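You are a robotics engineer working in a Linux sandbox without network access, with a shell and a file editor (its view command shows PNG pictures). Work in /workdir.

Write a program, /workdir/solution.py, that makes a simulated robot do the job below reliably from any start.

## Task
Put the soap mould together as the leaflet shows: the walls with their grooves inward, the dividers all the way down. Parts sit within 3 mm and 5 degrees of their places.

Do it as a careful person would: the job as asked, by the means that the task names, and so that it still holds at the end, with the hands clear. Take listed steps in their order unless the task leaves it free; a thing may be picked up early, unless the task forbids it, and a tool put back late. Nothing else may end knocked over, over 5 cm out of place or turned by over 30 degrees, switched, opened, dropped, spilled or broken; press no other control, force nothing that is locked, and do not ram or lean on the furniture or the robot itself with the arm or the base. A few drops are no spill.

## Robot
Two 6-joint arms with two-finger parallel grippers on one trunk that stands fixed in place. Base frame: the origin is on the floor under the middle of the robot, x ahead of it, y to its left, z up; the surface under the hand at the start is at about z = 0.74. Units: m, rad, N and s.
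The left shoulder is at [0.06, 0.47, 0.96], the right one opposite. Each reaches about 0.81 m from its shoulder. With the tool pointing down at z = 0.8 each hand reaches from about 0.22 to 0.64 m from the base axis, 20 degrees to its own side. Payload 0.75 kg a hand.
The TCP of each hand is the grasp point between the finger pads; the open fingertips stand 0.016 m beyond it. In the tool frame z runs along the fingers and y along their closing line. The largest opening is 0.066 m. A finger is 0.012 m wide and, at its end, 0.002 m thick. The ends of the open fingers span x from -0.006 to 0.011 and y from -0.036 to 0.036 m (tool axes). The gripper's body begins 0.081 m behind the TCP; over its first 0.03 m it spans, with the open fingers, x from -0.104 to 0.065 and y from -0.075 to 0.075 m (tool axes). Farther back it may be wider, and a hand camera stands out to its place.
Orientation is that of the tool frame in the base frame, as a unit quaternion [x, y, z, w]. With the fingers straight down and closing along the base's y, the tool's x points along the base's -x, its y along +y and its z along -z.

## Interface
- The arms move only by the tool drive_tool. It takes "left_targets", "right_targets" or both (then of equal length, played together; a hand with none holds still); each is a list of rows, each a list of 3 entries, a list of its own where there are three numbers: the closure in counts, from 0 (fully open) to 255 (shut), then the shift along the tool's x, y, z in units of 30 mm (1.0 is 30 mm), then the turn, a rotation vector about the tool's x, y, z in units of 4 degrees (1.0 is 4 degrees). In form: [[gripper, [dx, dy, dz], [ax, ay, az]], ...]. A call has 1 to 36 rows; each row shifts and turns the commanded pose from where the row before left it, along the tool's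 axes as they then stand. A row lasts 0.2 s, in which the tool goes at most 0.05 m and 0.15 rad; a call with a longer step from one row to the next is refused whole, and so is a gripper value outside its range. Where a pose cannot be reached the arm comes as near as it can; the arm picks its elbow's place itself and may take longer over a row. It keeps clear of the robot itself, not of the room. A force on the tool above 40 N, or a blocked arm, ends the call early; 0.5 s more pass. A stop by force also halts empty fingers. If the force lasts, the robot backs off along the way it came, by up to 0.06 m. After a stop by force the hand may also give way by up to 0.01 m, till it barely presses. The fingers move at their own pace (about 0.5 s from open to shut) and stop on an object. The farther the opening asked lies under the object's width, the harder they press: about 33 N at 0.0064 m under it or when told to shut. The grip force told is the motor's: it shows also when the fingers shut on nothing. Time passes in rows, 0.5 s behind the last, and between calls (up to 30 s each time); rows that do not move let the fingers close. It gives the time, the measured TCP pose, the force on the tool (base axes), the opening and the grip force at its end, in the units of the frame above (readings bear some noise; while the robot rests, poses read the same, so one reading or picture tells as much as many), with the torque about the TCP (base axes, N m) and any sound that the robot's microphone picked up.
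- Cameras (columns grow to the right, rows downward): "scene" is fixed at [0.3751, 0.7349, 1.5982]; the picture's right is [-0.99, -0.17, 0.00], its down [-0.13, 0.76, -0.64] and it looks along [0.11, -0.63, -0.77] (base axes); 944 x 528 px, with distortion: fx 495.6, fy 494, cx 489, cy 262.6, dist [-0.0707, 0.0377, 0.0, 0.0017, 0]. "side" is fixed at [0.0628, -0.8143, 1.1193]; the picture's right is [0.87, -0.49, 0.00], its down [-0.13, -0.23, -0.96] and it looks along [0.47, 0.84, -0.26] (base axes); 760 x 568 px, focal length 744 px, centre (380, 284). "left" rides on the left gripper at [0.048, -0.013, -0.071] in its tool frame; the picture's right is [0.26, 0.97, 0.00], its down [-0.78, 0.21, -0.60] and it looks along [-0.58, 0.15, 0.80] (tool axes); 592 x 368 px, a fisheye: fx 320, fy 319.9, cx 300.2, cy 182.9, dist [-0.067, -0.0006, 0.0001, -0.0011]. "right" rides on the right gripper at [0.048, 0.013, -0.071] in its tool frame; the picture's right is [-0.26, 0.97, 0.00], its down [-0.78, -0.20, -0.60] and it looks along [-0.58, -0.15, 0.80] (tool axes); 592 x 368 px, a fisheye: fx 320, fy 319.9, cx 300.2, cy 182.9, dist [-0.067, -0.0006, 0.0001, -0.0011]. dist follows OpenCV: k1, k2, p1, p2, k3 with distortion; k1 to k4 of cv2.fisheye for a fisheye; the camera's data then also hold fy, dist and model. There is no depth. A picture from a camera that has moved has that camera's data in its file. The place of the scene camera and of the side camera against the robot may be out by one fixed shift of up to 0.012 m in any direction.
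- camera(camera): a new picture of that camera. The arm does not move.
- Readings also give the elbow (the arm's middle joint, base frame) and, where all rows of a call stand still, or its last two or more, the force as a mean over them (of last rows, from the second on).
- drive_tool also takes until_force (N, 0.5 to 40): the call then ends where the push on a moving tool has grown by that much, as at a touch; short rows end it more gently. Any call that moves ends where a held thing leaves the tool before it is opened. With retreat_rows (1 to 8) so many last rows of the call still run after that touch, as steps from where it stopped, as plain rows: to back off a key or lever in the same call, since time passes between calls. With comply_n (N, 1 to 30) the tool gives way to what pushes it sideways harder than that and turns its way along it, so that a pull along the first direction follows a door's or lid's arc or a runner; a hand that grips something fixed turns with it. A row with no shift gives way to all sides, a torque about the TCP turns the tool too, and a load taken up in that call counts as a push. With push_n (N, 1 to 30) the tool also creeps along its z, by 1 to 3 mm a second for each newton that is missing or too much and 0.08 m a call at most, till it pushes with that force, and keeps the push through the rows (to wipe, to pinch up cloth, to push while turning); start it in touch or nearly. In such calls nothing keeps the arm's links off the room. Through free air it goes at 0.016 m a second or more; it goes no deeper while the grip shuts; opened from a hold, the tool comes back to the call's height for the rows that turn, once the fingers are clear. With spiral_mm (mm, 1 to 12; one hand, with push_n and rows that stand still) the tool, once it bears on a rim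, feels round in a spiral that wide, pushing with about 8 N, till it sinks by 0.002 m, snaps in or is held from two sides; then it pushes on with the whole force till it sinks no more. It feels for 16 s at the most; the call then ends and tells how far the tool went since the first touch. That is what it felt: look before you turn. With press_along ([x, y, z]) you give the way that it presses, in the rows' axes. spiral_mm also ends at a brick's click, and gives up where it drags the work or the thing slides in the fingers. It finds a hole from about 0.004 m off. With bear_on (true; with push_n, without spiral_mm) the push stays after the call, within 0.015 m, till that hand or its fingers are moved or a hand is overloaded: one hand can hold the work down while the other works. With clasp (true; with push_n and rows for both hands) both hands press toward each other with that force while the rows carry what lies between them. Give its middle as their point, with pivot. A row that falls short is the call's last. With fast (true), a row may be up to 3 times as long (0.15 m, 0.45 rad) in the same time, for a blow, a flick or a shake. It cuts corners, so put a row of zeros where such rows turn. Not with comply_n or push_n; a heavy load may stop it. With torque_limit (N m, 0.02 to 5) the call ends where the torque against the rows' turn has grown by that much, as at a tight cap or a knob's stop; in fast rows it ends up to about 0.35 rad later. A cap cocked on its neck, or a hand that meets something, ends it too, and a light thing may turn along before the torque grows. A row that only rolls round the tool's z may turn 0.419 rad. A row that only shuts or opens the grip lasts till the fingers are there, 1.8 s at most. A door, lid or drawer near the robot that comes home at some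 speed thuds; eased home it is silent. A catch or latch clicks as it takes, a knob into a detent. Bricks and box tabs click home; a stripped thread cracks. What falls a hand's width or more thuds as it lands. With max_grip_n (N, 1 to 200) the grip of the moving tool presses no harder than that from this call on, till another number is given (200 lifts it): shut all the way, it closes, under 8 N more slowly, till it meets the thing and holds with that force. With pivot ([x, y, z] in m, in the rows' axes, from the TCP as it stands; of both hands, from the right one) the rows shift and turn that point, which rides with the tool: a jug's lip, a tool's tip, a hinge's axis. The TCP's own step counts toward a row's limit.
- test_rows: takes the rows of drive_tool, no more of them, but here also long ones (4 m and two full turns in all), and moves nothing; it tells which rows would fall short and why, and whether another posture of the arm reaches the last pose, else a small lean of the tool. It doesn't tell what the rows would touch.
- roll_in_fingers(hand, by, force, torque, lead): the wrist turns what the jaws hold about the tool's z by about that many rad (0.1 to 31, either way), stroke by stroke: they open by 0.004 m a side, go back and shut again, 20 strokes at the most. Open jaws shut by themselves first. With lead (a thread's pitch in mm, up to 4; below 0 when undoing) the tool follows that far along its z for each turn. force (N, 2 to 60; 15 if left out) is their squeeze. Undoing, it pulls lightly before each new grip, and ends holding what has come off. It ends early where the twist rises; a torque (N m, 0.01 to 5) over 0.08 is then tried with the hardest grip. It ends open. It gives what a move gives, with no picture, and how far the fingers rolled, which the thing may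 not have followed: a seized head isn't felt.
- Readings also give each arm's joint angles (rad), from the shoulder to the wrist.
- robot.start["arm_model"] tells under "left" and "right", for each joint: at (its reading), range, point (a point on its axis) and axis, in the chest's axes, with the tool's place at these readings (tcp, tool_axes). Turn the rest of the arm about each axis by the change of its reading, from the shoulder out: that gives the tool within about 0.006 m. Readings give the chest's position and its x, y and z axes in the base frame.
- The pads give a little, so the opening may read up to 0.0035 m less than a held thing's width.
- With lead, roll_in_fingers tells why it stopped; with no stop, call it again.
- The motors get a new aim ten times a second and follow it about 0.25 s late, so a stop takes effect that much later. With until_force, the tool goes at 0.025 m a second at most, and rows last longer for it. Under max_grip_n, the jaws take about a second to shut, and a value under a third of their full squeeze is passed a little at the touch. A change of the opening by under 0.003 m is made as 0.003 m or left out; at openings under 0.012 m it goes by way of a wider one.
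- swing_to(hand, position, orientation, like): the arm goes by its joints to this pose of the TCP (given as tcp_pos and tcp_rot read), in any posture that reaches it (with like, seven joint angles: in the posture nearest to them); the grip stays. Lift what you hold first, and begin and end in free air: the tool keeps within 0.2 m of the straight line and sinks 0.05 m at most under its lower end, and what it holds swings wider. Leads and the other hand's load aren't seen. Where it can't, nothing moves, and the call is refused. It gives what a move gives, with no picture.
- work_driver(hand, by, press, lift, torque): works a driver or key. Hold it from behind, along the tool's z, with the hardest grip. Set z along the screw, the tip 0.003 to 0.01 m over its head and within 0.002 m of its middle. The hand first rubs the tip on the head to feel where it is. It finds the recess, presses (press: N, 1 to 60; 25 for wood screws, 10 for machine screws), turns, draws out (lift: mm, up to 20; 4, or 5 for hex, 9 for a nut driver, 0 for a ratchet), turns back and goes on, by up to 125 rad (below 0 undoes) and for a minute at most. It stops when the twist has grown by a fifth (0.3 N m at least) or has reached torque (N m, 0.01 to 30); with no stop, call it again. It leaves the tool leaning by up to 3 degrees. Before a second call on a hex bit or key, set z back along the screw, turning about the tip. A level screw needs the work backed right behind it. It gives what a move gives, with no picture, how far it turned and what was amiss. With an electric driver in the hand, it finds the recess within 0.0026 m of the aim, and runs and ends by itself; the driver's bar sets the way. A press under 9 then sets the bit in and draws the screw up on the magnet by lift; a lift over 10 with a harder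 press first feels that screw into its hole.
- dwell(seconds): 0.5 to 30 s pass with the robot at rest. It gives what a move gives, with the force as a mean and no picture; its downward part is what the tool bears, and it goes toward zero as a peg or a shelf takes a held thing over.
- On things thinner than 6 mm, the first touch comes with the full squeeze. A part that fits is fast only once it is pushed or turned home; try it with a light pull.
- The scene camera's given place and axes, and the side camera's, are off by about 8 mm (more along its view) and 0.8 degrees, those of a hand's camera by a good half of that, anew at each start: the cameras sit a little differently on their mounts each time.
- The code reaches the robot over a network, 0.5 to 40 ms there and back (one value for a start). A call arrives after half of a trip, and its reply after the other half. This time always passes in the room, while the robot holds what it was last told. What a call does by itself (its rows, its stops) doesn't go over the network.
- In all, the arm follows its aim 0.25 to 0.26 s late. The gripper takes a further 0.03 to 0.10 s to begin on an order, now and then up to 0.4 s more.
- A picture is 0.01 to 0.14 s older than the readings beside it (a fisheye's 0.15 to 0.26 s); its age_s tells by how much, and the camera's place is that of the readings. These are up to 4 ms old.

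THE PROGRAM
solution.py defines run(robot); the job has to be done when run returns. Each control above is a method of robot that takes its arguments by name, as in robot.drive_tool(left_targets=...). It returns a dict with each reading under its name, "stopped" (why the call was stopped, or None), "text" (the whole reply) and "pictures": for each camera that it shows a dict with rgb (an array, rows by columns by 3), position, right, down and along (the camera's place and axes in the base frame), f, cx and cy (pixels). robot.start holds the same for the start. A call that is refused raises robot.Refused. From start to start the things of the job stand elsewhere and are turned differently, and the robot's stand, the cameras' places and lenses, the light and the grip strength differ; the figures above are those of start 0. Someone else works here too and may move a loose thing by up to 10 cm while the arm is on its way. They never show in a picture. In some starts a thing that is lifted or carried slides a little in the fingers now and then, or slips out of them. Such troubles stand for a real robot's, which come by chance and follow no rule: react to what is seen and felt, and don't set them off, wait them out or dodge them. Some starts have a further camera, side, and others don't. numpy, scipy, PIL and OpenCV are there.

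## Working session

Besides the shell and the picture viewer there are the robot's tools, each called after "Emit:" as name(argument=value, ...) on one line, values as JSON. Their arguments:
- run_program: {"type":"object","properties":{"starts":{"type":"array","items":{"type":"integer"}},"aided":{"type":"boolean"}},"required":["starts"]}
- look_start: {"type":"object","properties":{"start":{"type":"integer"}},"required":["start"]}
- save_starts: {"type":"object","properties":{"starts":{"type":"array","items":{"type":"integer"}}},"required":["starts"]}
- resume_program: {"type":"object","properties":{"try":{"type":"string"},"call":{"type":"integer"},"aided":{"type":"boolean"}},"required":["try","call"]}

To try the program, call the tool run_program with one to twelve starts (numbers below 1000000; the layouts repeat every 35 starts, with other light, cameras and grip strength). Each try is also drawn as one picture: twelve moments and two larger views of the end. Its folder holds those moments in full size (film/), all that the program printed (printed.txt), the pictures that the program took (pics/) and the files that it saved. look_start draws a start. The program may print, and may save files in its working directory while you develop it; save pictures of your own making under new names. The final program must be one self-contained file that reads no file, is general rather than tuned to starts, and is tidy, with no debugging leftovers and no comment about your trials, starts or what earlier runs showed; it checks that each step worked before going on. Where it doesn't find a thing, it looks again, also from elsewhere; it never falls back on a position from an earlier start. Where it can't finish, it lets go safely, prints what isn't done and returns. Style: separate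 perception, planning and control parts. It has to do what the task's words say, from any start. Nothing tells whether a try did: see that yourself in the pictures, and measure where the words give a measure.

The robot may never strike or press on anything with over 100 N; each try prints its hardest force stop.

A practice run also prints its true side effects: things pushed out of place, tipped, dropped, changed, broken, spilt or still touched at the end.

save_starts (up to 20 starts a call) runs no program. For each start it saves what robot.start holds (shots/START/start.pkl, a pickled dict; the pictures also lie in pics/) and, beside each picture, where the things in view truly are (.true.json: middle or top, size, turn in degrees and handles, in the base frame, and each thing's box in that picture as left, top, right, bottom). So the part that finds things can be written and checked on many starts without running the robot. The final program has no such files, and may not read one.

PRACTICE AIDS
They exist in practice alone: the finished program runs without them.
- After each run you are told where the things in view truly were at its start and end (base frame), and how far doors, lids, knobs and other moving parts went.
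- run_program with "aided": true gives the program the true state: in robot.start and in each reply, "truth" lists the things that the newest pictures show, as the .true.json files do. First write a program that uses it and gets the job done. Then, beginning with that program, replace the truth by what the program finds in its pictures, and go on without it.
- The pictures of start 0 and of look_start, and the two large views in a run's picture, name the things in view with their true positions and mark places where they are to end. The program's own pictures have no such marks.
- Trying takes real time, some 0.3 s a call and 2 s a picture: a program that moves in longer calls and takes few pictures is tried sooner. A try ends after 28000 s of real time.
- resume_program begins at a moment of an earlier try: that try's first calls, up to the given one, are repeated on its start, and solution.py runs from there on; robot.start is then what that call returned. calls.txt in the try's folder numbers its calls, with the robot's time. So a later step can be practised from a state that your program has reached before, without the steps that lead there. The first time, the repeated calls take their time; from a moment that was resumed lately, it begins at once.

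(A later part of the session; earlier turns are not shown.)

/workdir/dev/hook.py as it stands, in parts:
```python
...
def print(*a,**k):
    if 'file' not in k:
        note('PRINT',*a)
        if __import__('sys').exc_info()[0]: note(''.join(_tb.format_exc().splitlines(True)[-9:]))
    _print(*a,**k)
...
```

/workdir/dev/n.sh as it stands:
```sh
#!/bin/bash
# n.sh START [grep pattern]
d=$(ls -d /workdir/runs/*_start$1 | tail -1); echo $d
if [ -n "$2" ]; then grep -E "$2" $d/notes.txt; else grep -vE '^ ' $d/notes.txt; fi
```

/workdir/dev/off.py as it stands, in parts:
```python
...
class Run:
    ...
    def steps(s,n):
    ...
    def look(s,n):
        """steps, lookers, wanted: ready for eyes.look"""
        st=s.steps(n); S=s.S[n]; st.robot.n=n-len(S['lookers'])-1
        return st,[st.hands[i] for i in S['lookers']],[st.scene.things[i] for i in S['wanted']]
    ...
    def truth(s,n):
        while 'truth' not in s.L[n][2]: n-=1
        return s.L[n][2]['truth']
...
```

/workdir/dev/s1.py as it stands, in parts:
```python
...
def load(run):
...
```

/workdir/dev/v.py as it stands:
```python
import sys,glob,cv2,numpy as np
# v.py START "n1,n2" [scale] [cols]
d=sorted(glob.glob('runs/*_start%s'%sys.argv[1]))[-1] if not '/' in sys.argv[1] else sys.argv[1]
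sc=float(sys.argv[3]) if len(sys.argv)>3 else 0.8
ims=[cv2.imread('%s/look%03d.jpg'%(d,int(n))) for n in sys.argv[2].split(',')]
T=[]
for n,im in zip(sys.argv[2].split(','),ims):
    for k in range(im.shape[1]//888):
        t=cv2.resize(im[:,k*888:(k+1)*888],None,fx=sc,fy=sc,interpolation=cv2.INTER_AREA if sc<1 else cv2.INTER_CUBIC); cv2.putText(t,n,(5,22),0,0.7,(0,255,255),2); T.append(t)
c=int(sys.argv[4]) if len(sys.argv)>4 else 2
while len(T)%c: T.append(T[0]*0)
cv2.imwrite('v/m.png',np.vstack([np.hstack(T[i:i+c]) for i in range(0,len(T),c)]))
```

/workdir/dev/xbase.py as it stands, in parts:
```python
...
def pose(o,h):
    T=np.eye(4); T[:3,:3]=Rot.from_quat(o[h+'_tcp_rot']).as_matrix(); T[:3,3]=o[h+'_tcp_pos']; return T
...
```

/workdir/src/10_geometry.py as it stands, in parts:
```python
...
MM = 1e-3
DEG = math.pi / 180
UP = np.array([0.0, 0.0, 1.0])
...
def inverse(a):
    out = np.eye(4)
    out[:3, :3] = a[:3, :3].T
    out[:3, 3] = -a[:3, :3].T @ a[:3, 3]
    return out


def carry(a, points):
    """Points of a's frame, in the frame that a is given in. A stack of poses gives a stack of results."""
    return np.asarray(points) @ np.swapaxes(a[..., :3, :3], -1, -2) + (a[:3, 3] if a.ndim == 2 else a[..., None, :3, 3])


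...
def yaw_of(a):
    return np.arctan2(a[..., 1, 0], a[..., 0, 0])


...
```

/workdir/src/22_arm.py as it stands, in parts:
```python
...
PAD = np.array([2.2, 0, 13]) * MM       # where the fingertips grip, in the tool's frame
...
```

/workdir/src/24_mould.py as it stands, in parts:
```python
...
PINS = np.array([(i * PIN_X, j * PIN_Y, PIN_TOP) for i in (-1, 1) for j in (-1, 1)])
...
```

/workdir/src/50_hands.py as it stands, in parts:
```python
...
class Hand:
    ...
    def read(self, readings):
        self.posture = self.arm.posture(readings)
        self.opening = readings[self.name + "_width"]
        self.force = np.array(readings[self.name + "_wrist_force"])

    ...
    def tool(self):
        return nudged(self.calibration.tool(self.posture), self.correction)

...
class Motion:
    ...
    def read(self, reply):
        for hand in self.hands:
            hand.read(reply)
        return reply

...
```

View /workdir/runs/022_start5/film.png

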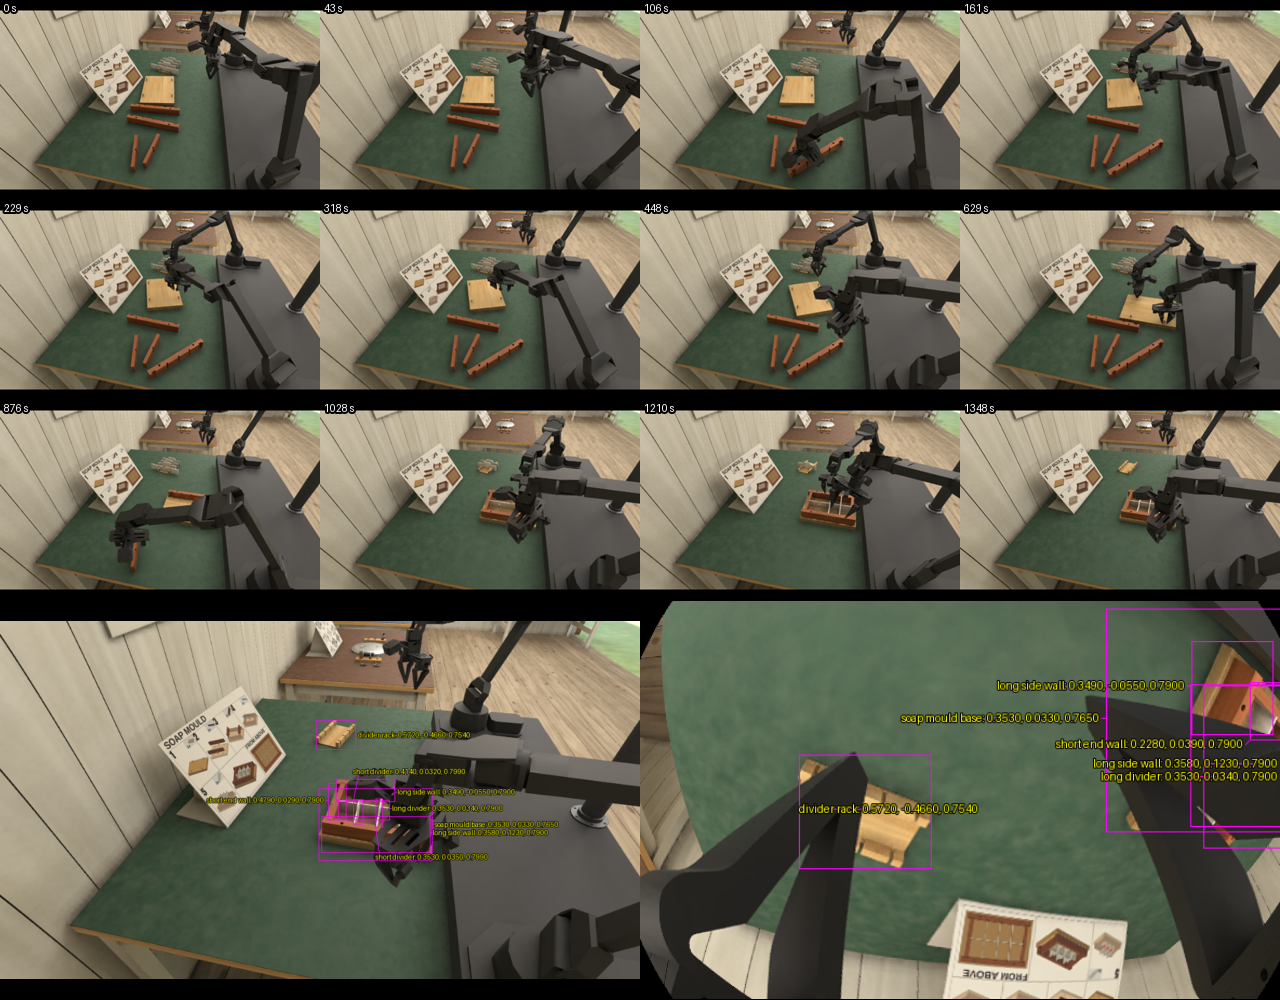

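```bash
cd /workdir; cat > dev/q6.py <<'E'
exec(open('/workdir/dev/off.py').read())
r=Run(sys.argv[1])
for n in map(int,sys.argv[2].split(',')):
    st=r.steps(n); sc=st.scene; print('look',n,'base',sc.base.pose[:2,3]*1000,yaw_of(sc.base.pose)/DEG)
    for h in st.hands:
        g=inverse(sc.base.pose)@h.tool; p=carry(g,PAD); pin=PINS[np.linalg.norm(PINS-p,axis=1).argmin()]
        print('  ',h.name,'pin',pin*1000,'pad-pin in tool',(p-pin+10*MM*UP)@g[:3,:3]*1000,'closing yaw %.0f'%(math.atan2(h.tool[1,1],h.tool[0,1])/DEG),'tilt %.0f'%(math.acos(-h.tool[2,2])/DEG))
    k=n+1
    while r.L[k][0]=='drive_tool':
        o=r.L[k][2]; st.motion.read(o); b=[t for t in r.truth(k) if 'base' in t['name']]
        print('   ',k,len(r.L[k][1].get('left_targets',[])),*['%s %s F%s w%.1f g%.0f'%(h.name[0],np.round(carry(h.tool,PAD)*1000),np.round(h.force),h.opening*1000,o[h.name+'_grip_force']) for h in st.hands],b and (b[0]['centre'][:2],b[0]['yaw']),'STOP' if o['stopped'] else '')
        k+=1
        if o['stopped']: break
E
python3 dev/q6.py 022_start5 73,134,193,253,313,376; dev/n.sh 34 'look base' | head -4 | cut -c1-30;
```

```text
look 73 base [ 579.64 -132.06] 99.48943503721513
   left pin [92. 92. 50.] pad-pin in tool [ 0.06 -0.82 -0.68] closing yaw 10 tilt 33
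   right pin [-92.  92.  50.] pad-pin in tool [ 0.38 -0.21 -0.95] closing yaw 70 tilt 0
    74 4 l [473. -56. 780.] F[-5.  5.  4.] w7.7 g30 r [ 503. -237.  781.] F[3. 0. 6.] w7.7 g29 ([0.579, -0.137], 99.0) 
    75 9 l [435. -43. 780.] F[15. -9. -0.] w7.7 g29 r [ 491. -225.  781.] F[-2. -4. -7.] w7.7 g29 ([0.552, -0.117], 106.0) 
    76 9 l [386. -48. 781.] F[-3.  4.  0.] w0.0 g20 r [ 485. -220.  781.] F[1. 1. 3.] w7.7 g29 ([0.543, -0.11], 107.0) STOP
look 134 base [ 543.58 -103.91] 107.61070292218149
   left pin [92. 92. 50.] pad-pin in tool [ 0.31 -1.23  0.27] closing yaw -13 tilt 24
   right pin [-92.  92.  50.] pad-pin in tool [ 0.82 -0.86  1.18] closing yaw 48 tilt 0
    135 4 l [428. -44. 779.] F[ 6. -5.  7.] w7.7 g29 r [ 482. -219.  779.] F[3. 0. 4.] w7.7 g29 ([0.542, -0.11], 107.0) 
    136 8 l [386. -43. 775.] F[ 0. -1.  0.] w0.0 g22 r [ 473. -211.  776.] F[1. 0. 5.] w7.7 g29 ([0.53, -0.101], 109.0) STOP
look 193 base [530.06 -94.89] 109.48127438714215
   left pin [92. 92. 50.] pad-pin in tool [ 0.43 -0.29 -0.72] closing yaw -11 tilt 24
   right pin [-92.  92.  50.] pad-pin in tool [ 0.82 -1.26  1.82] closing yaw 49 tilt 0
    194 4 l [413. -38. 780.] F[ 1. -1.  7.] w7.7 g29 r [ 473. -212.  778.] F[4. 2. 8.] w7.7 g28 ([0.529, -0.102], 109.0) 
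    195 8 l [398. -28. 779.] F[ 20. -11.  -1.] w7.3 g29 r [ 465. -204.  776.] F[-14. -10.   8.] w7.7 g29 ([0.517, -0.092], 111.0) 
    196 8 l [346. -28. 770.] F[-2.  2. -0.] w0.0 g21 r [ 460. -196.  775.] F[2. 2. 2.] w7.7 g29 ([0.515, -0.084], 111.0) STOP
look 253 base [514.72 -78.38] 110.81513933592859
   left pin [92. 92. 50.] pad-pin in tool [1.79 0.2  0.42] closing yaw -9 tilt 24
   right pin [-92.  92.  50.] pad-pin in tool [ 0.18  0.11 -0.04] closing yaw 51 tilt 0
    254 4 l [397. -24. 779.] F[-4.  4.  3.] w7.7 g29 r [ 461. -196.  780.] F[2. 0. 5.] w7.7 g29 ([0.514, -0.084], 111.0) 
    255 9 l [374. -18. 777.] F[15. -5. -4.] w7.7 g29 r [ 454. -189.  776.] F[-13. -11.   8.] w7.7 g29 ([0.497, -0.072], 115.0) 
    256 9 l [323. -20. 772.] F[-4.  7.  0.] w0.0 g23 r [ 447. -177.  772.] F[5. 5. 4.] w7.7 g29 ([0.494, -0.062], 114.0) STOP
look 313 base [493.93 -56.89] 114.64409016252141
   left pin [92. 92. 50.] pad-pin in tool [ 0.76  0.88 -0.01] closing yaw -5 tilt 24
   right pin [-92.  92.  50.] pad-pin in tool [ 0.04 -0.55  0.5 ] closing yaw 55 tilt 0
    314 4 l [372. -11. 780.] F[-3.  4.  4.] w7.7 g29 r [ 448. -179.  779.] F[-4. -4.  1.] w7.7 g29 ([0.493, -0.063], 114.0) 
    315 8 l [359. -10. 779.] F[19. -6. -2.] w7.7 g29 r [ 445. -173.  776.] F[-13. -14.   9.] w7.7 g29 ([0.483, -0.055], 117.0) 
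    316 8 l [319.  -6. 776.] F[16. -1. -0.] w8.0 g29 r [ 438. -152.  773.] F[-11. -18.  13.] w8.0 g29 ([0.451, -0.029], 129.0) 
    317 8 l [297. -11. 776.] F[ 9. 17. 12.] w7.7 g29 r [ 447. -132.  773.] F[ -7. -24.   6.] w8.0 g28 ([0.432, -0.008], 139.0) 
    318 8 l [280. -19. 776.] F[-1. -4.  1.] w7.7 g30 r [434. -90. 772.] F[5. 6. 1.] w0.0 g21 ([0.414, -0.01], 142.0) STOP
look 376 base [414.02  -6.59] 142.24844865464706
   left pin [ 92. -92.  50.] pad-pin in tool [ 0.37 -0.49 -0.08] closing yaw -23 tilt 0
   right pin [-92.  92.  50.] pad-pin in tool [-0.8  -0.07  2.3 ] closing yaw -112 tilt 0
    377 4 l [397. 123. 780.] F[-2.  0.  6.] w7.7 g29 r [ 429. -136.  778.] F[ 1. -1.  4.] w7.7 g28 ([0.414, -0.01], 142.0) 
    378 8 l [352. 137. 775.] F[11. -8. -8.] w7.7 g29 r [ 430. -114.  773.] F[-9. -7.  3.] w7.7 g29 ([0.391, 0.007], 152.0) 
    379 8 l [307. 138. 774.] F[10. -8. -9.] w7.7 g29 r [439. -90. 773.] F[-11. -11.   5.] w7.7 g29 ([0.373, 0.019], 165.0) 
    380 8 l [264. 137. 775.] F[ 9. -6. -9.] w7.7 g29 r [443. -60. 773.] F[ -9. -12.   5.] w7.7 g30 ([0.353, 0.033], 177.0) 
    381 5 l [263. 137. 775.] F[ 3. -6.  3.] w7.7 g29 r [443. -60. 773.] F[7. 7. 4.] w7.7 g29 ([0.353, 0.033], 177.0) 
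    382 4 l [263. 138. 775.] F[ 2. -3. -1.] w23.8 g0 r [444. -62. 773.] F[6. 6. 4.] w23.4 g0 ([0.353, 0.033], 177.0) 
    383 7 l [260. 145. 799.] F[ 0. -1. -4.] w23.8 g0 r [440. -65. 796.] F[-1. -0. -4.] w23.8 g0 ([0.353, 0.033], 177.0) 
    384 4 l [260. 145. 800.] F[ 2. -2. -4.] w65.5 g0 r [441. -64. 798.] F[-1. -2. -4.] w65.5 g0 ([0.353, 0.033], 177.0) 
/workdir/runs/022_start34
[40]   look base 369/381 corr 
[46]   look base 332/334 corr 
[52]   look base 251/259 corr 
```

```bash
cd /workdir; python3 dev/q6.py 022_start34 52; dev/n.sh 34 'look base' | sed -n 5,8p | cut -c1-30; python3 dev/q6.py 022_start34 114; python3 dev/v.py 34 52 0.7; python3 - <<'E'
import pickle
L=pickle.load(open('/workdir/runs/022_start34/log.pkl','rb'))
for n in (52,55):
    print([(t['name'][:9],t['centre'][:2],t['yaw']) for t in L[n][2].get('truth',[]) if 'div' not in t['name'] or 'long' in t['name']])
E
```

```text
look 52 base [429.07 -43.41] 111.22536789955794
   left pin [ 92. -92.  50.] pad-pin in tool [ 1.28 -0.17  1.13] closing yaw -24 tilt 12
   right pin [-92.  92.  50.] pad-pin in tool [1.42 3.93 5.98] closing yaw 156 tilt 0
    53 4 l [482.  76. 778.] F[ 2. -1.  6.] w7.8 g21 r [ 374. -163.  773.] F[ 3. -1.  7.] w7.8 g21 ([0.429, -0.048], -70.0) 
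    54 9 l [460.  74. 776.] F[16. -9. -6.] w7.8 g21 r [ 387. -179.  773.] F[-18.  -1.  15.] w8.0 g21 ([0.425, -0.055], -62.0) 
    55 9 l [455.  76. 775.] F[-12.  11.   0.] w7.8 g21 r [ 396. -182.  773.] F[7. 2. 4.] w8.0 g21 ([0.427, -0.056], -59.0) STOP
[103]   look base 333/335 corr
[109]   look base 318/320 corr
[113]   look base 272/274 corr
[125]   look base 240/246 corr
[('soap moul', [0.43, -0.048], -69.0), ('long side', [0.57, 0.17], 0.0), ('short end', [0.458, 0.309], 170.0), ('long side', [0.54, 0.236], 5.0), ('short end', [0.506, 0.421], 176.0), ('long divi', [0.467, -0.305], -6.0), ('leaflet', [0.837, -0.134], -90.0)]
[('soap moul', [0.427, -0.056], -59.0), ('long side', [0.57, 0.17], 0.0), ('short end', [0.458, 0.309], 170.0), ('long side', [0.54, 0.236], 5.0), ('short end', [0.506, 0.421], 176.0), ('long divi', [0.467, -0.305], -6.0), ('leaflet', [0.837, -0.134], -90.0)]Traceback (most recent call last):
  File "/workdir/dev/q6.py", line 4, in <module>
    st=r.steps(n); sc=st.scene; print('look',n,'base',sc.base.pose[:2,3]*1000,yaw_of(sc.base.pose)/DEG)
  File "<string>", line 21, in steps
KeyError: 114
```

View /workdir/v/m.png

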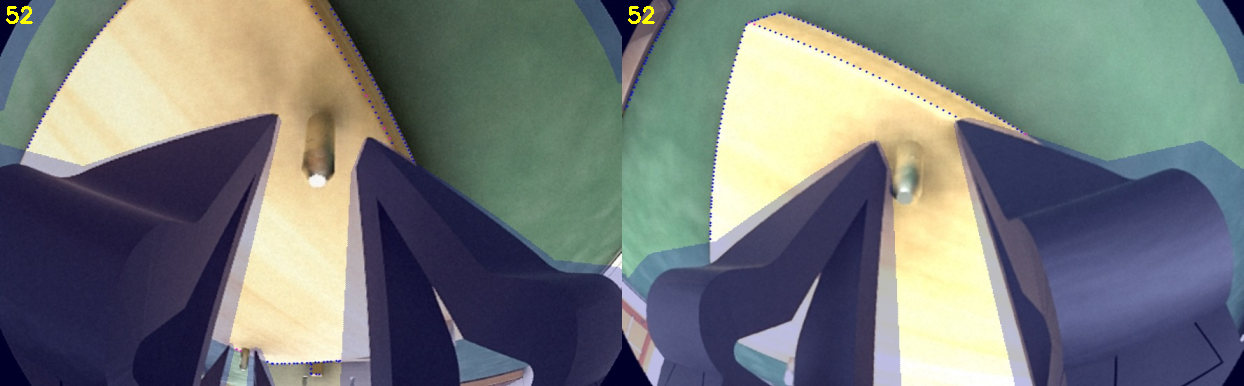

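```bash
cd /workdir; dev/n.sh 34 . | grep -E '^\[(4[0-9]|5[0-2])\]' | cut -c1-150;  dev/n.sh 34 . | grep -E '^\[(4[5-8][0-9])\]' | grep -v reach | cut -c1-170; dev/n.sh 34 . | grep -E '^\[(2[7-9][0-9]|3[01][0-9]|32[0-3])\]' | grep -vE 'reach|look' | cut -c1-170;
```

```text
[40]   look base 369/381 corr l[ 0.3  0.5 -0.4] r[ 0.1 -0.4 -0.7]
[43]       reach l [[-0.8,0.7,-1.5]]
[43]       reach r [[0.5,-1.3,2.1],[-0.4,0.5,-0.1]]
[46]   look base 332/334 corr l[ 0.1  0.6 -1.5] r[-0.1 -0.4 -0.4]
[49]       reach l [[1.1,-1.0,1.0],[0.4,-1.4,0.2],[0.3,0.9,-1.1]]
[49]       reach r [[9.2,-4.6,15.4],[-2.9,1.6,-6.6],[-3.4,0.4,-5.1]]
[52]   look base 251/259 corr l[ 0.1  0.8 -2.2] r[-0.2 -0.7 -0.3]
[451]   look short 152/160 corr r[-0.  -0.1 -0.8]
[452]   closed in [ 0.52 -1.77 -0.04] rot [0.37 0.28 0.32]
[454]   taken w3.2 grip [ 0.51  0.   -0.13]
[459]   look short 221/238 base 1518/1682 corr l[ 1.1  0.8 -3.9] r[-1.2 -0.6 -0.2]
[459]     miss x4.6 y-4.1,-0.5 z12.6,20.4 roll-0.1 grip [1.3 0.2 1.2] [ 0.2  2.3 -0.9] sd [0.38 0.21 0.3 ] F [-5. -5.  0.]
[464]   look short 226/238 base 1492/1655 corr l[ 0.9  0.7 -4.1] r[-0.8 -0.7  0.8]
[464]     miss x-0.4 y0.7,-0.3 z3.4,3.8 roll0.0 grip [1.5 0.3 0.5] [ 0.2  2.4 -0.6] sd [0.38 0.22 0.32] F [3. 3. 3.]
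[468]   look short 208/228 base 1460/1645 corr l[ 1.   0.6 -3.9] r[-0.8 -0.7 -0. ]
[468]     miss x-1.6 y0.1,-0.0 z-1.1,-6.7 roll-0.3 grip [0.9 0.3 1.5] [ 0.8  0.7 -0.7] sd [0.4  0.23 0.35] F [ 0. -2.  6.]
[468]     WIGGLE
[472]   look short 208/224 base 1368/1614 corr l[ 1.1  0.8 -3.9] r[-1.  -0.9 -0.4]
[472]     miss x-0.9 y0.6,-0.5 z-0.7,-19.7 roll0.0 grip [-0.   0.4  1.1] [ 0.2 -4.3 -0.3] sd [0.38 0.22 0.3 ] F [ 0.  1. -1.]
[472]     WIGGLE
[476]   look short 202/215 base 1425/1599 corr l[ 1.2  0.8 -3.4] r[-1.2 -0.7 -0.6]
[476]     miss x1.2 y-0.1,0.3 z-7.6,-26.0 roll-0.2 grip [-0.2  0.3  0.9] [ 0.3 -4.5 -0.4] sd [0.38 0.23 0.32] F [-6. -8.  0.]
[480]   look short 125/154 base 1281/1435 corr l[ 0.9  0.7 -3.7] r[-0.9 -0.7 -0.1]
[480]     miss x-0.2 y-0.5,-1.8 z-43.4,-42.7 roll-1.2 grip [-0.6  0.9  0.5] [ 2.1 -3.9  0. ] sd [0.44 0.3  0.4 ] F [ -8. -10.   3.]
[487]   look short 199/253 base 1667/1882 corr l[ 1.3  0.7 -3.8] r[-0.9 -0.9 -0.1]
[487] PRINT Setback: the short divider is not all the way down
[487]     ~~~~~~~~~~~~~~^^^^^^^^^^^^^^^^^^^^^^^^^
[489] LOOK ROUND
[276]   closed in [ 0.78 -0.11  0.18] rot [ 0.15 -0.29 -0.08]
[278]   taken w14.3 grip [-0.8   0.    0.04]
[283]     miss x-4.3 y-3.1,-1.8 z16.5,14.4 roll-0.1 grip [-1.   0.2 -0.8] [-0.6  0.2 -0.2] sd [0.31 0.28 0.37] F [-7.  8. -0.]
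[288]     miss x-1.0 y0.9,0.9 z0.2,1.1 roll-0.2 grip [-1.   0.2  1.9] [-0.4  0.5 -0.2] sd [0.3  0.26 0.39] F [-11.  10.   1.]
[292]     miss x-2.1 y1.6,0.6 z0.2,-9.7 roll-0.1 grip [-1.7  0.2  1.3] [-0.4 -3.4 -0. ] sd [0.3  0.26 0.38] F [ 1. -3.  4.]
[292]     WIGGLE
[296]     miss x-6.7 y-2.7,-1.5 z5.6,-42.3 roll-1.1 grip [-4.3  0.2 -0.6] [ -0.4 -16.1  -0. ] sd [0.29 0.3  0.53] F [-11.  11.  -0.]
[296]     DRAW OUT
[300]     miss x-3.2 y-3.4,-0.7 z4.0,-11.3 roll-0.2 grip [-4.7  0.4 -0.9] [ -0.8 -20.3  -1.1] sd [0.26 0.25 0.43] F [11. -9. -3.]
[304]     miss x2.3 y-1.7,-2.9 z8.1,8.8 roll-0.1 grip [-4.7  0.4 -1. ] [ -1.  -20.3  -1. ] sd [0.27 0.25 0.39] F [ 8. -6. -4.]
[308]     miss x-0.4 y-0.7,-0.6 z5.3,4.5 roll-0.1 grip [-4.7  0.4 -0.9] [ -0.9 -20.4  -1. ] sd [0.27 0.25 0.39] F [ 2. -0.  3.]
[312]     miss x-0.8 y-1.0,0.3 z-8.1,-9.2 roll-0.2 grip [-4.7  0.7 -0.8] [ -1.  -20.4  -1.5] sd [0.27 0.25 0.45] F [ 2. -1.  3.]
[316]     miss x2.0 y1.2,-0.7 z-45.2,-44.3 roll-0.1 grip [-4.9  0.5 -0.7] [ -0.9 -20.7  -0.9] sd [0.32 0.27 0.51] F [0. 0. 8.]
[323]   PLACED [[1.1, 0.7, 0.9], [1.1, -0.4, 0.3]]
[323] TAKE right long divider 4 c2.3 off13 tilt-5 lean0
```

```bash
cd /workdir; dev/n.sh 5 . | grep -E '^\[(629|63[0-9])\]' | grep -v reach | cut -c1-170 | head -5; dev/n.sh 32 . | grep -E '^\[(24[3-7])\]' | grep -v reach | cut -c1-170 | head -5; python3 dev/v.py 5 634 0.8; cp v/m.png v/a.png;  python3 dev/v.py 32 247 0.8 1; python3 -c "
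import cv2,numpy as np;cv2.imwrite('v/m.png',np.hstack([cv2.imread('v/a.png')[:,:710],cv2.imread('v/m.png')]))"; python3 - <<'E'
exec(open('/workdir/dev/off.py').read())
for nm,n in (('022_start5',634),('022_start32',247)):
    r=Run(nm); st,l,w=r.look(n); p=w[0]; print(p.pose[:3,3]*1000,st.scene.rack.pose[:3,3]*1000)
    try: st.eyes.look(l,w)
    except Trouble as e: print(e)
    print(p.pose[:3,3]*1000,st.scene.rack.pose[:3,3]*1000,[(t['name'][:7],t['centre'],t['yaw']) for t in r.truth(n) if 'div' in t['name']])
E
```

```text
[629]   look short 293/305 base 1366/1470 corr l[-0.4  1.5 -3.7] r[ 0.5 -1.6 -0.5]
[629]   PLACED [[-0.1, -0.8, 0.0], [-0.1, -0.2, 0.4]]
[629] TAKE right short divider 6 c2.5 off-19 tilt5 lean0
[634]   look short 59/150 corr r[0. 0. 0.]
[634] PRINT Setback: the short divider is not where it was
[243]   look end w 325/348 base 658/715 corr r[ 0.8  1.2 -1.1] l[-0.7 -1.   0.6]
[243]   PLACED [[0.5, 0.5, 0.3], [0.5, -0.1, 0.4]]
[243] TAKE right long divider 4 c2.9 off-13 tilt10 lean0
[247]   look long  183/209 corr r[-0.2  1.2 -0. ]
[247] PRINT Setback: the long divider has been moved
[ 568.39 -485.13  746.26] [ 572.41 -462.22  740.05]
the short divider is not where it was
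[ 569.9  -483.23  745.93] [ 574.03 -460.23  740.04] [('long di', [0.353, 0.033, 0.79], -2.0), ('short d', [0.578, -0.443, 0.777], -15.0), ('short d', [0.566, -0.488, 0.777], -15.0), ('short d', [0.293, 0.036, 0.799], 87.0), ('divider', [0.572, -0.466, 0.754], -105.0)]
[ 566.51 -372.16  746.  ] [ 556.32 -440.4   740.  ]
[ 569.72 -377.15  746.31] [ 557.43 -445.03  740.  ] [('long di', [0.566, -0.382, 0.768], -11.0), ('short d', [0.557, -0.427, 0.777], -11.0), ('short d', [0.548, -0.472, 0.777], -11.0), ('short d', [0.539, -0.518, 0.777], -11.0), ('divider', [0.553, -0.45, 0.754], -101.0)]
```

View /workdir/v/m.png

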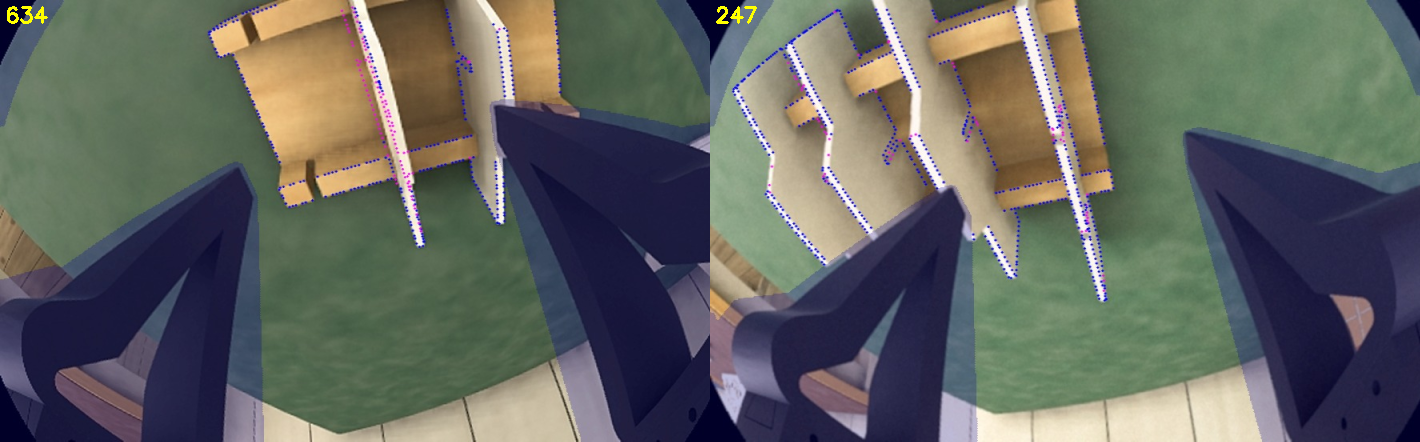

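```bash
cd /workdir; ls; wc -l src/*; cat dev/build.sh; ls runs 2>/dev/null | tail -5
```

```text
bak
dev
pics
runs
shots
solution.py
src
start0
v
    10 src/00_head.py
    98 src/10_geometry.py
   158 src/20_parts.py
   109 src/22_arm.py
    22 src/24_mould.py
   112 src/30_pictures.py
   325 src/32_fitting.py
    86 src/33_calibration.py
   153 src/34_finding.py
   252 src/35_scene.py
   163 src/36_eyes.py
   107 src/40_clear.py
   156 src/42_transfers.py
   159 src/43_planner.py
   159 src/44_station.py
    59 src/46_sights.py
   171 src/50_hands.py
   205 src/52_steps.py
   106 src/54_insert.py
   117 src/60_job.py
  2727 total
#!/bin/bash
# build.sh [extra files]: joins the sources into solution.py
cd /workdir; python3 - "$@" <<'PY'
import glob,sys
parts=[open(f).read().strip('\n') for f in sorted(glob.glob('src/*.py'))+sys.argv[1:]]
open('solution.py','w').write('\n\n\n'.join(parts)+'\n')
PY
python3 -c "import solution" && wc -l solution.py
022_start32
022_start33
022_start34
022_start4
022_start5
```

```bash
cd /workdir; cat src/52_steps.py
```

```text
# ============================================================================
# Control: the single steps
# ============================================================================

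class Steps:
    """Looking round, taking, setting down and sliding, each with its checks."""

    SWEEP = ((0.34, 0.36, 0, -25), (0.42, 0.46, -120, -25), (0.5, 0.44, -90, -25),      # x, y, yaw and tilt, for the left
             (0.5, 0.30, -60, -10), (0.5, 0.22, -60, 5), (0.42, 0.12, -85, 18), (0.33, 0.13, -60, 22), (0.26, 0.22, -30, -10))
    CLEAR_Z = TABLE_Z + BASE_TOP + SHORT_DIVIDER.height + 15 * MM

    def __init__(self, robot):
        self.motion, self.scene = Motion(robot), Scene()
        self.hands = self.motion.hands
        self.eyes, self.planner = Eyes(robot, self.hands, self.scene), Planner(self.scene, self.hands)

    def try_travel(self, hand, posture):
        path = Router(hand, self.motion.other(hand), self.planner.terrain()).route(posture)
        if path is not None:
            hand.correction = np.zeros(6)
            self.motion.follow({hand: path})
        return path is not None

    def park(self, hand):
        if np.abs(hand.posture - hand.home).max() > 0.1 and not self.try_travel(hand, hand.home):
            raise Trouble(f"the {hand.name} hand finds no way back")

    def park_both(self):
        """Send both hands home, first the one that has a clear way."""
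        for hand in sorted(self.hands, key=lambda hand: hand.load is not None):
            if np.abs(hand.posture - hand.home).max() > 0.1:
                self.try_travel(hand, hand.home)
        for hand in self.hands:
            self.park(hand)

    def travel(self, hand, tool):
        posture = hand.calibration.posture(tool)
        if np.isnan(posture).any() or not self.try_travel(hand, posture):
            raise Trouble(f"the {hand.name} hand finds no clear way")

    def rise(self, hand, height):
        """Draw the hand back, upward, or as far as the arm gets."""
        for share in (1, 0.8, 0.6, 0.4):
            tool = backed(hand.tool, share * height)
            if hand.arm.ease(hand.posture_for(tool)) > -0.1:
                return self.motion.straight({hand: tool})

    def withdraw(self):
        """Whatever the hands were doing: keep what they truly hold, let go of all else and get clear."""
        self.motion.relax(self.hands)
        for hand in self.hands:
            if hand.load is not None and not self.grips(hand, hand.width):
                hand.load.pose = hand.tool @ hand.load.seat
                hand.load.release()
                hand.load = None
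            if hand.load is None and hand.closure == 255:
                self.motion.set_fingers([hand], min(hand.opening + PLAY, FULL_OPENING))
        for hand in sorted(self.hands, key=lambda hand: hand.load is not None):
            if not apart(*(arm_points(one, [one.posture]) for one in self.hands)) and hand.load is None:
                self.rise(hand, HOVER)
            lowest = carry(hand.tool, hand_points(hand))[:, 2].min()
            if lowest < self.CLEAR_Z:
                self.rise(hand, self.CLEAR_Z - lowest)
        self.motion.renew_aims()

    def look_round(self):
        """Take both cameras over the table and find all things anew. Returns those that were not found."""
        self.park_both()
        self.motion.set_fingers([hand for hand in self.hands if hand.load is None], FULL_OPENING)
        views, waver = [], self.planner.random.uniform(-1, 1, 3) * [15 * MM, 15 * MM, 10] * (self.planner.unrest > 0)
        for x, y, yaw, tilt in np.array(self.SWEEP) + np.r_[waver, 0]:
            self.motion.follow({hand: joint_line(hand.posture, hand.calibration.posture(pointing_down(
                (x, hand.arm.side * y, 1.05), hand.arm.side * yaw * DEG, tilt * DEG)), 0.09) for hand in self.hands})
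            views += self.eyes.views(self.hands)
        self.motion.follow({hand: joint_line(hand.posture, hand.home, 0.09) for hand in self.hands})
        return self.eyes.survey(views)

    def close_in(self, hand, grasp, part, lookers):
        """Bring an open hand down onto its grasp."""
        for _ in range(3):
            self.motion.reach({hand: backed(part.pose @ grasp.target, 26 * MM)})
            self.eyes.look(lookers, [part])
            if hand.distance_to(backed(part.pose @ grasp.target, 26 * MM)) < 2.5 * MM:
                break
        self.motion.straight({hand: backed(part.pose @ grasp.target, -grasp.sink)}, 7 * MM)

    @staticmethod
    def grips(hand, thickness):
        return max(thickness - 3.7 * MM, 1.2 * MM) < hand.opening < thickness + 1.5 * MM

    def check_grip(self, hand, thickness):
        if not self.grips(hand, thickness):
            raise Trouble(f"the {hand.name} hand's fingers are {hand.opening / MM:.1f} mm apart")

    def take(self, transfer):
        """Take a part from where it rests, or from the other hand."""
        hand, part, grasp, other = transfer.hand, transfer.part, transfer.grasp, self.motion.other(transfer.hand)
        giver = other if part.held else None
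        lookers = [hand, giver] if giver else [hand]
        if giver:
            self.park(hand)
            self.travel(other, transfer.meeting @ inverse(part.seat))
            part.pose = other.tool @ part.seat
        else:
            self.park(other)
        self.travel(hand, backed(part.pose @ grasp.target, HOVER))
        self.motion.set_fingers([hand], FULL_OPENING)
        self.check_part(part, lookers, grasp)
        self.motion.set_fingers([hand], grasp.opening)
        self.close_in(hand, grasp, part, lookers)
        off, closing = (inverse(part.pose) @ hand.tool - grasp.target)[:3, 3], grasp.pose[:3, 1]
        self.motion.set_fingers([hand], 0)
        self.check_grip(hand, grasp.width)
        other.load = None
        hand.load, hand.width, part.carrier, part.loose = part, grasp.width, hand, False
        part.seat = inverse(shifted(grasp.pose, off - closing * (off @ closing)))
        if giver:
            self.open_and_rise(giver)
            self.park(giver)
        else:
            self.rise(hand, HOVER)
        self.check_grip(hand, grasp.width)

    def check_part(self, part, lookers, grasp):
        """Look whether a part is as the plan has it."""
        before = part.corners()
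        fit = self.eyes.look(lookers, [part])
        if not part.held and np.abs(part.corners() - before).max() > 9 * MM:
            raise Trouble(f"the {part} has been moved")
        if part.shape.colour == WALL and grasp.width < BREADTH and faces_wrong_way(fit.views[:1], part):
            part.pose = turned_round(part.pose)
            part.seat = turned_round(part.seat) if part.held else None
            raise Trouble(f"the {part} faces the other way")

    def open_and_rise(self, hand):
        self.motion.set_fingers([hand], hand.width + PLAY)
        self.rise(hand, 60 * MM)
        self.motion.set_fingers([hand], FULL_OPENING)

    def let_go(self, hand):
        part = hand.load
        part.pose, hand.load = hand.tool @ part.seat, None
        part.release()
        self.open_and_rise(hand)

    def set_down(self, transfer):
        hand, part = transfer.hand, transfer.part
        self.travel(hand, shifted(transfer.goal, HOVER * UP) @ inverse(part.seat))
        for above, step in ((12 * MM, 10 * MM), (-3 * MM, 3 * MM)):
            self.motion.straight({hand: shifted(transfer.goal, above * UP) @ inverse(part.seat)}, step)
        self.check_grip(hand, hand.width)
        self.let_go(hand)
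        part.loose = False
        self.eyes.look([hand], [part])

    def lay_down(self, hand):
        """Lower a part onto a free spot of the table, tilted so that it comes to lie on a face, and let go."""
        part, terrain = hand.load, self.planner.terrain()
        spots = self.planner.spots(part, grown(terrain.narrow, 30 * MM) > TABLE_Z + 1 * MM)
        grips = [pose(turn=(roll, 0, 0)) @ inverse(part.seat) for roll in np.array([-140, -90, -40, 40, 90, 140]) * DEG]
        points = hand_points(hand, hand.width + PLAY)
        tools = np.concatenate([spots @ shifted(grip, (2 * MM - carry(grip, points)[:, 2].min()) * UP) for grip in grips])
        tool = tools[strain(hand, tools, HOVER).argmin()]
        self.travel(hand, shifted(tool, HOVER * UP))
        self.motion.straight({hand: tool})
        self.let_go(hand)

    def slide_base(self, grasps, widths, way):
        """Pinch two handles of the base and draw it along the way."""
        base, opening = self.scene.base, widths.max() + PLAY
        self.park_both()
        for hand, grasp in grasps.items():
            self.travel(hand, shifted(base.pose @ grasp, HOVER * UP))
        self.motion.set_fingers(self.hands, FULL_OPENING)
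        self.eyes.look(self.hands, [base])
        self.motion.set_fingers(self.hands, opening)
        for above in (20 * MM, 0):
            self.motion.reach({hand: shifted(base.pose @ grasp, above * UP) for hand, grasp in grasps.items()})
            self.eyes.look(self.hands, [base])
        self.motion.set_fingers(self.hands, 0)
        for hand, width in zip(grasps, widths):
            self.check_grip(hand, width)
        grips = {hand: inverse(base.pose) @ hand.tool for hand in self.hands}
        lead = np.zeros(3)
        for poses in np.array_split(way[1:], math.ceil(len(way) / 6)):
            paths = {hand: hand.posture_for(shifted(poses @ grip, lead)) for hand, grip in grips.items()}
            if any(np.isnan(path).any() for path in paths.values()):
                break
            self.motion.follow(paths)
            self.scene.put(base, self.base_between(grips))
            lead = np.clip(lead + 0.8 * (poses[-1] - base.pose)[:3, 3], -12 * MM, 12 * MM) * [1, 1, 0]
        self.motion.relax(self.hands)
        self.motion.set_fingers(self.hands, opening)
        self.motion.straight({hand: shifted(hand.tool, HOVER / 2 * UP) for hand in self.hands})
        self.motion.set_fingers(self.hands, FULL_OPENING)
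        self.eyes.look(self.hands, [base])

    @staticmethod
    def base_between(grips):
        """The pose of the base, from the two hands that hold it."""
        on_base = np.array([carry(grip, PAD) for grip in grips.values()])
        in_room = np.array([carry(hand.tool, PAD) for hand in grips])
        yaw = np.subtract(*(math.atan2(*(pair[0] - pair[1])[1::-1]) for pair in (in_room, on_base)))
        x, y, _ = in_room.mean(0) - about_z(yaw) @ on_base.mean(0)
        return flat_pose(x, y, TABLE_Z, yaw)
```

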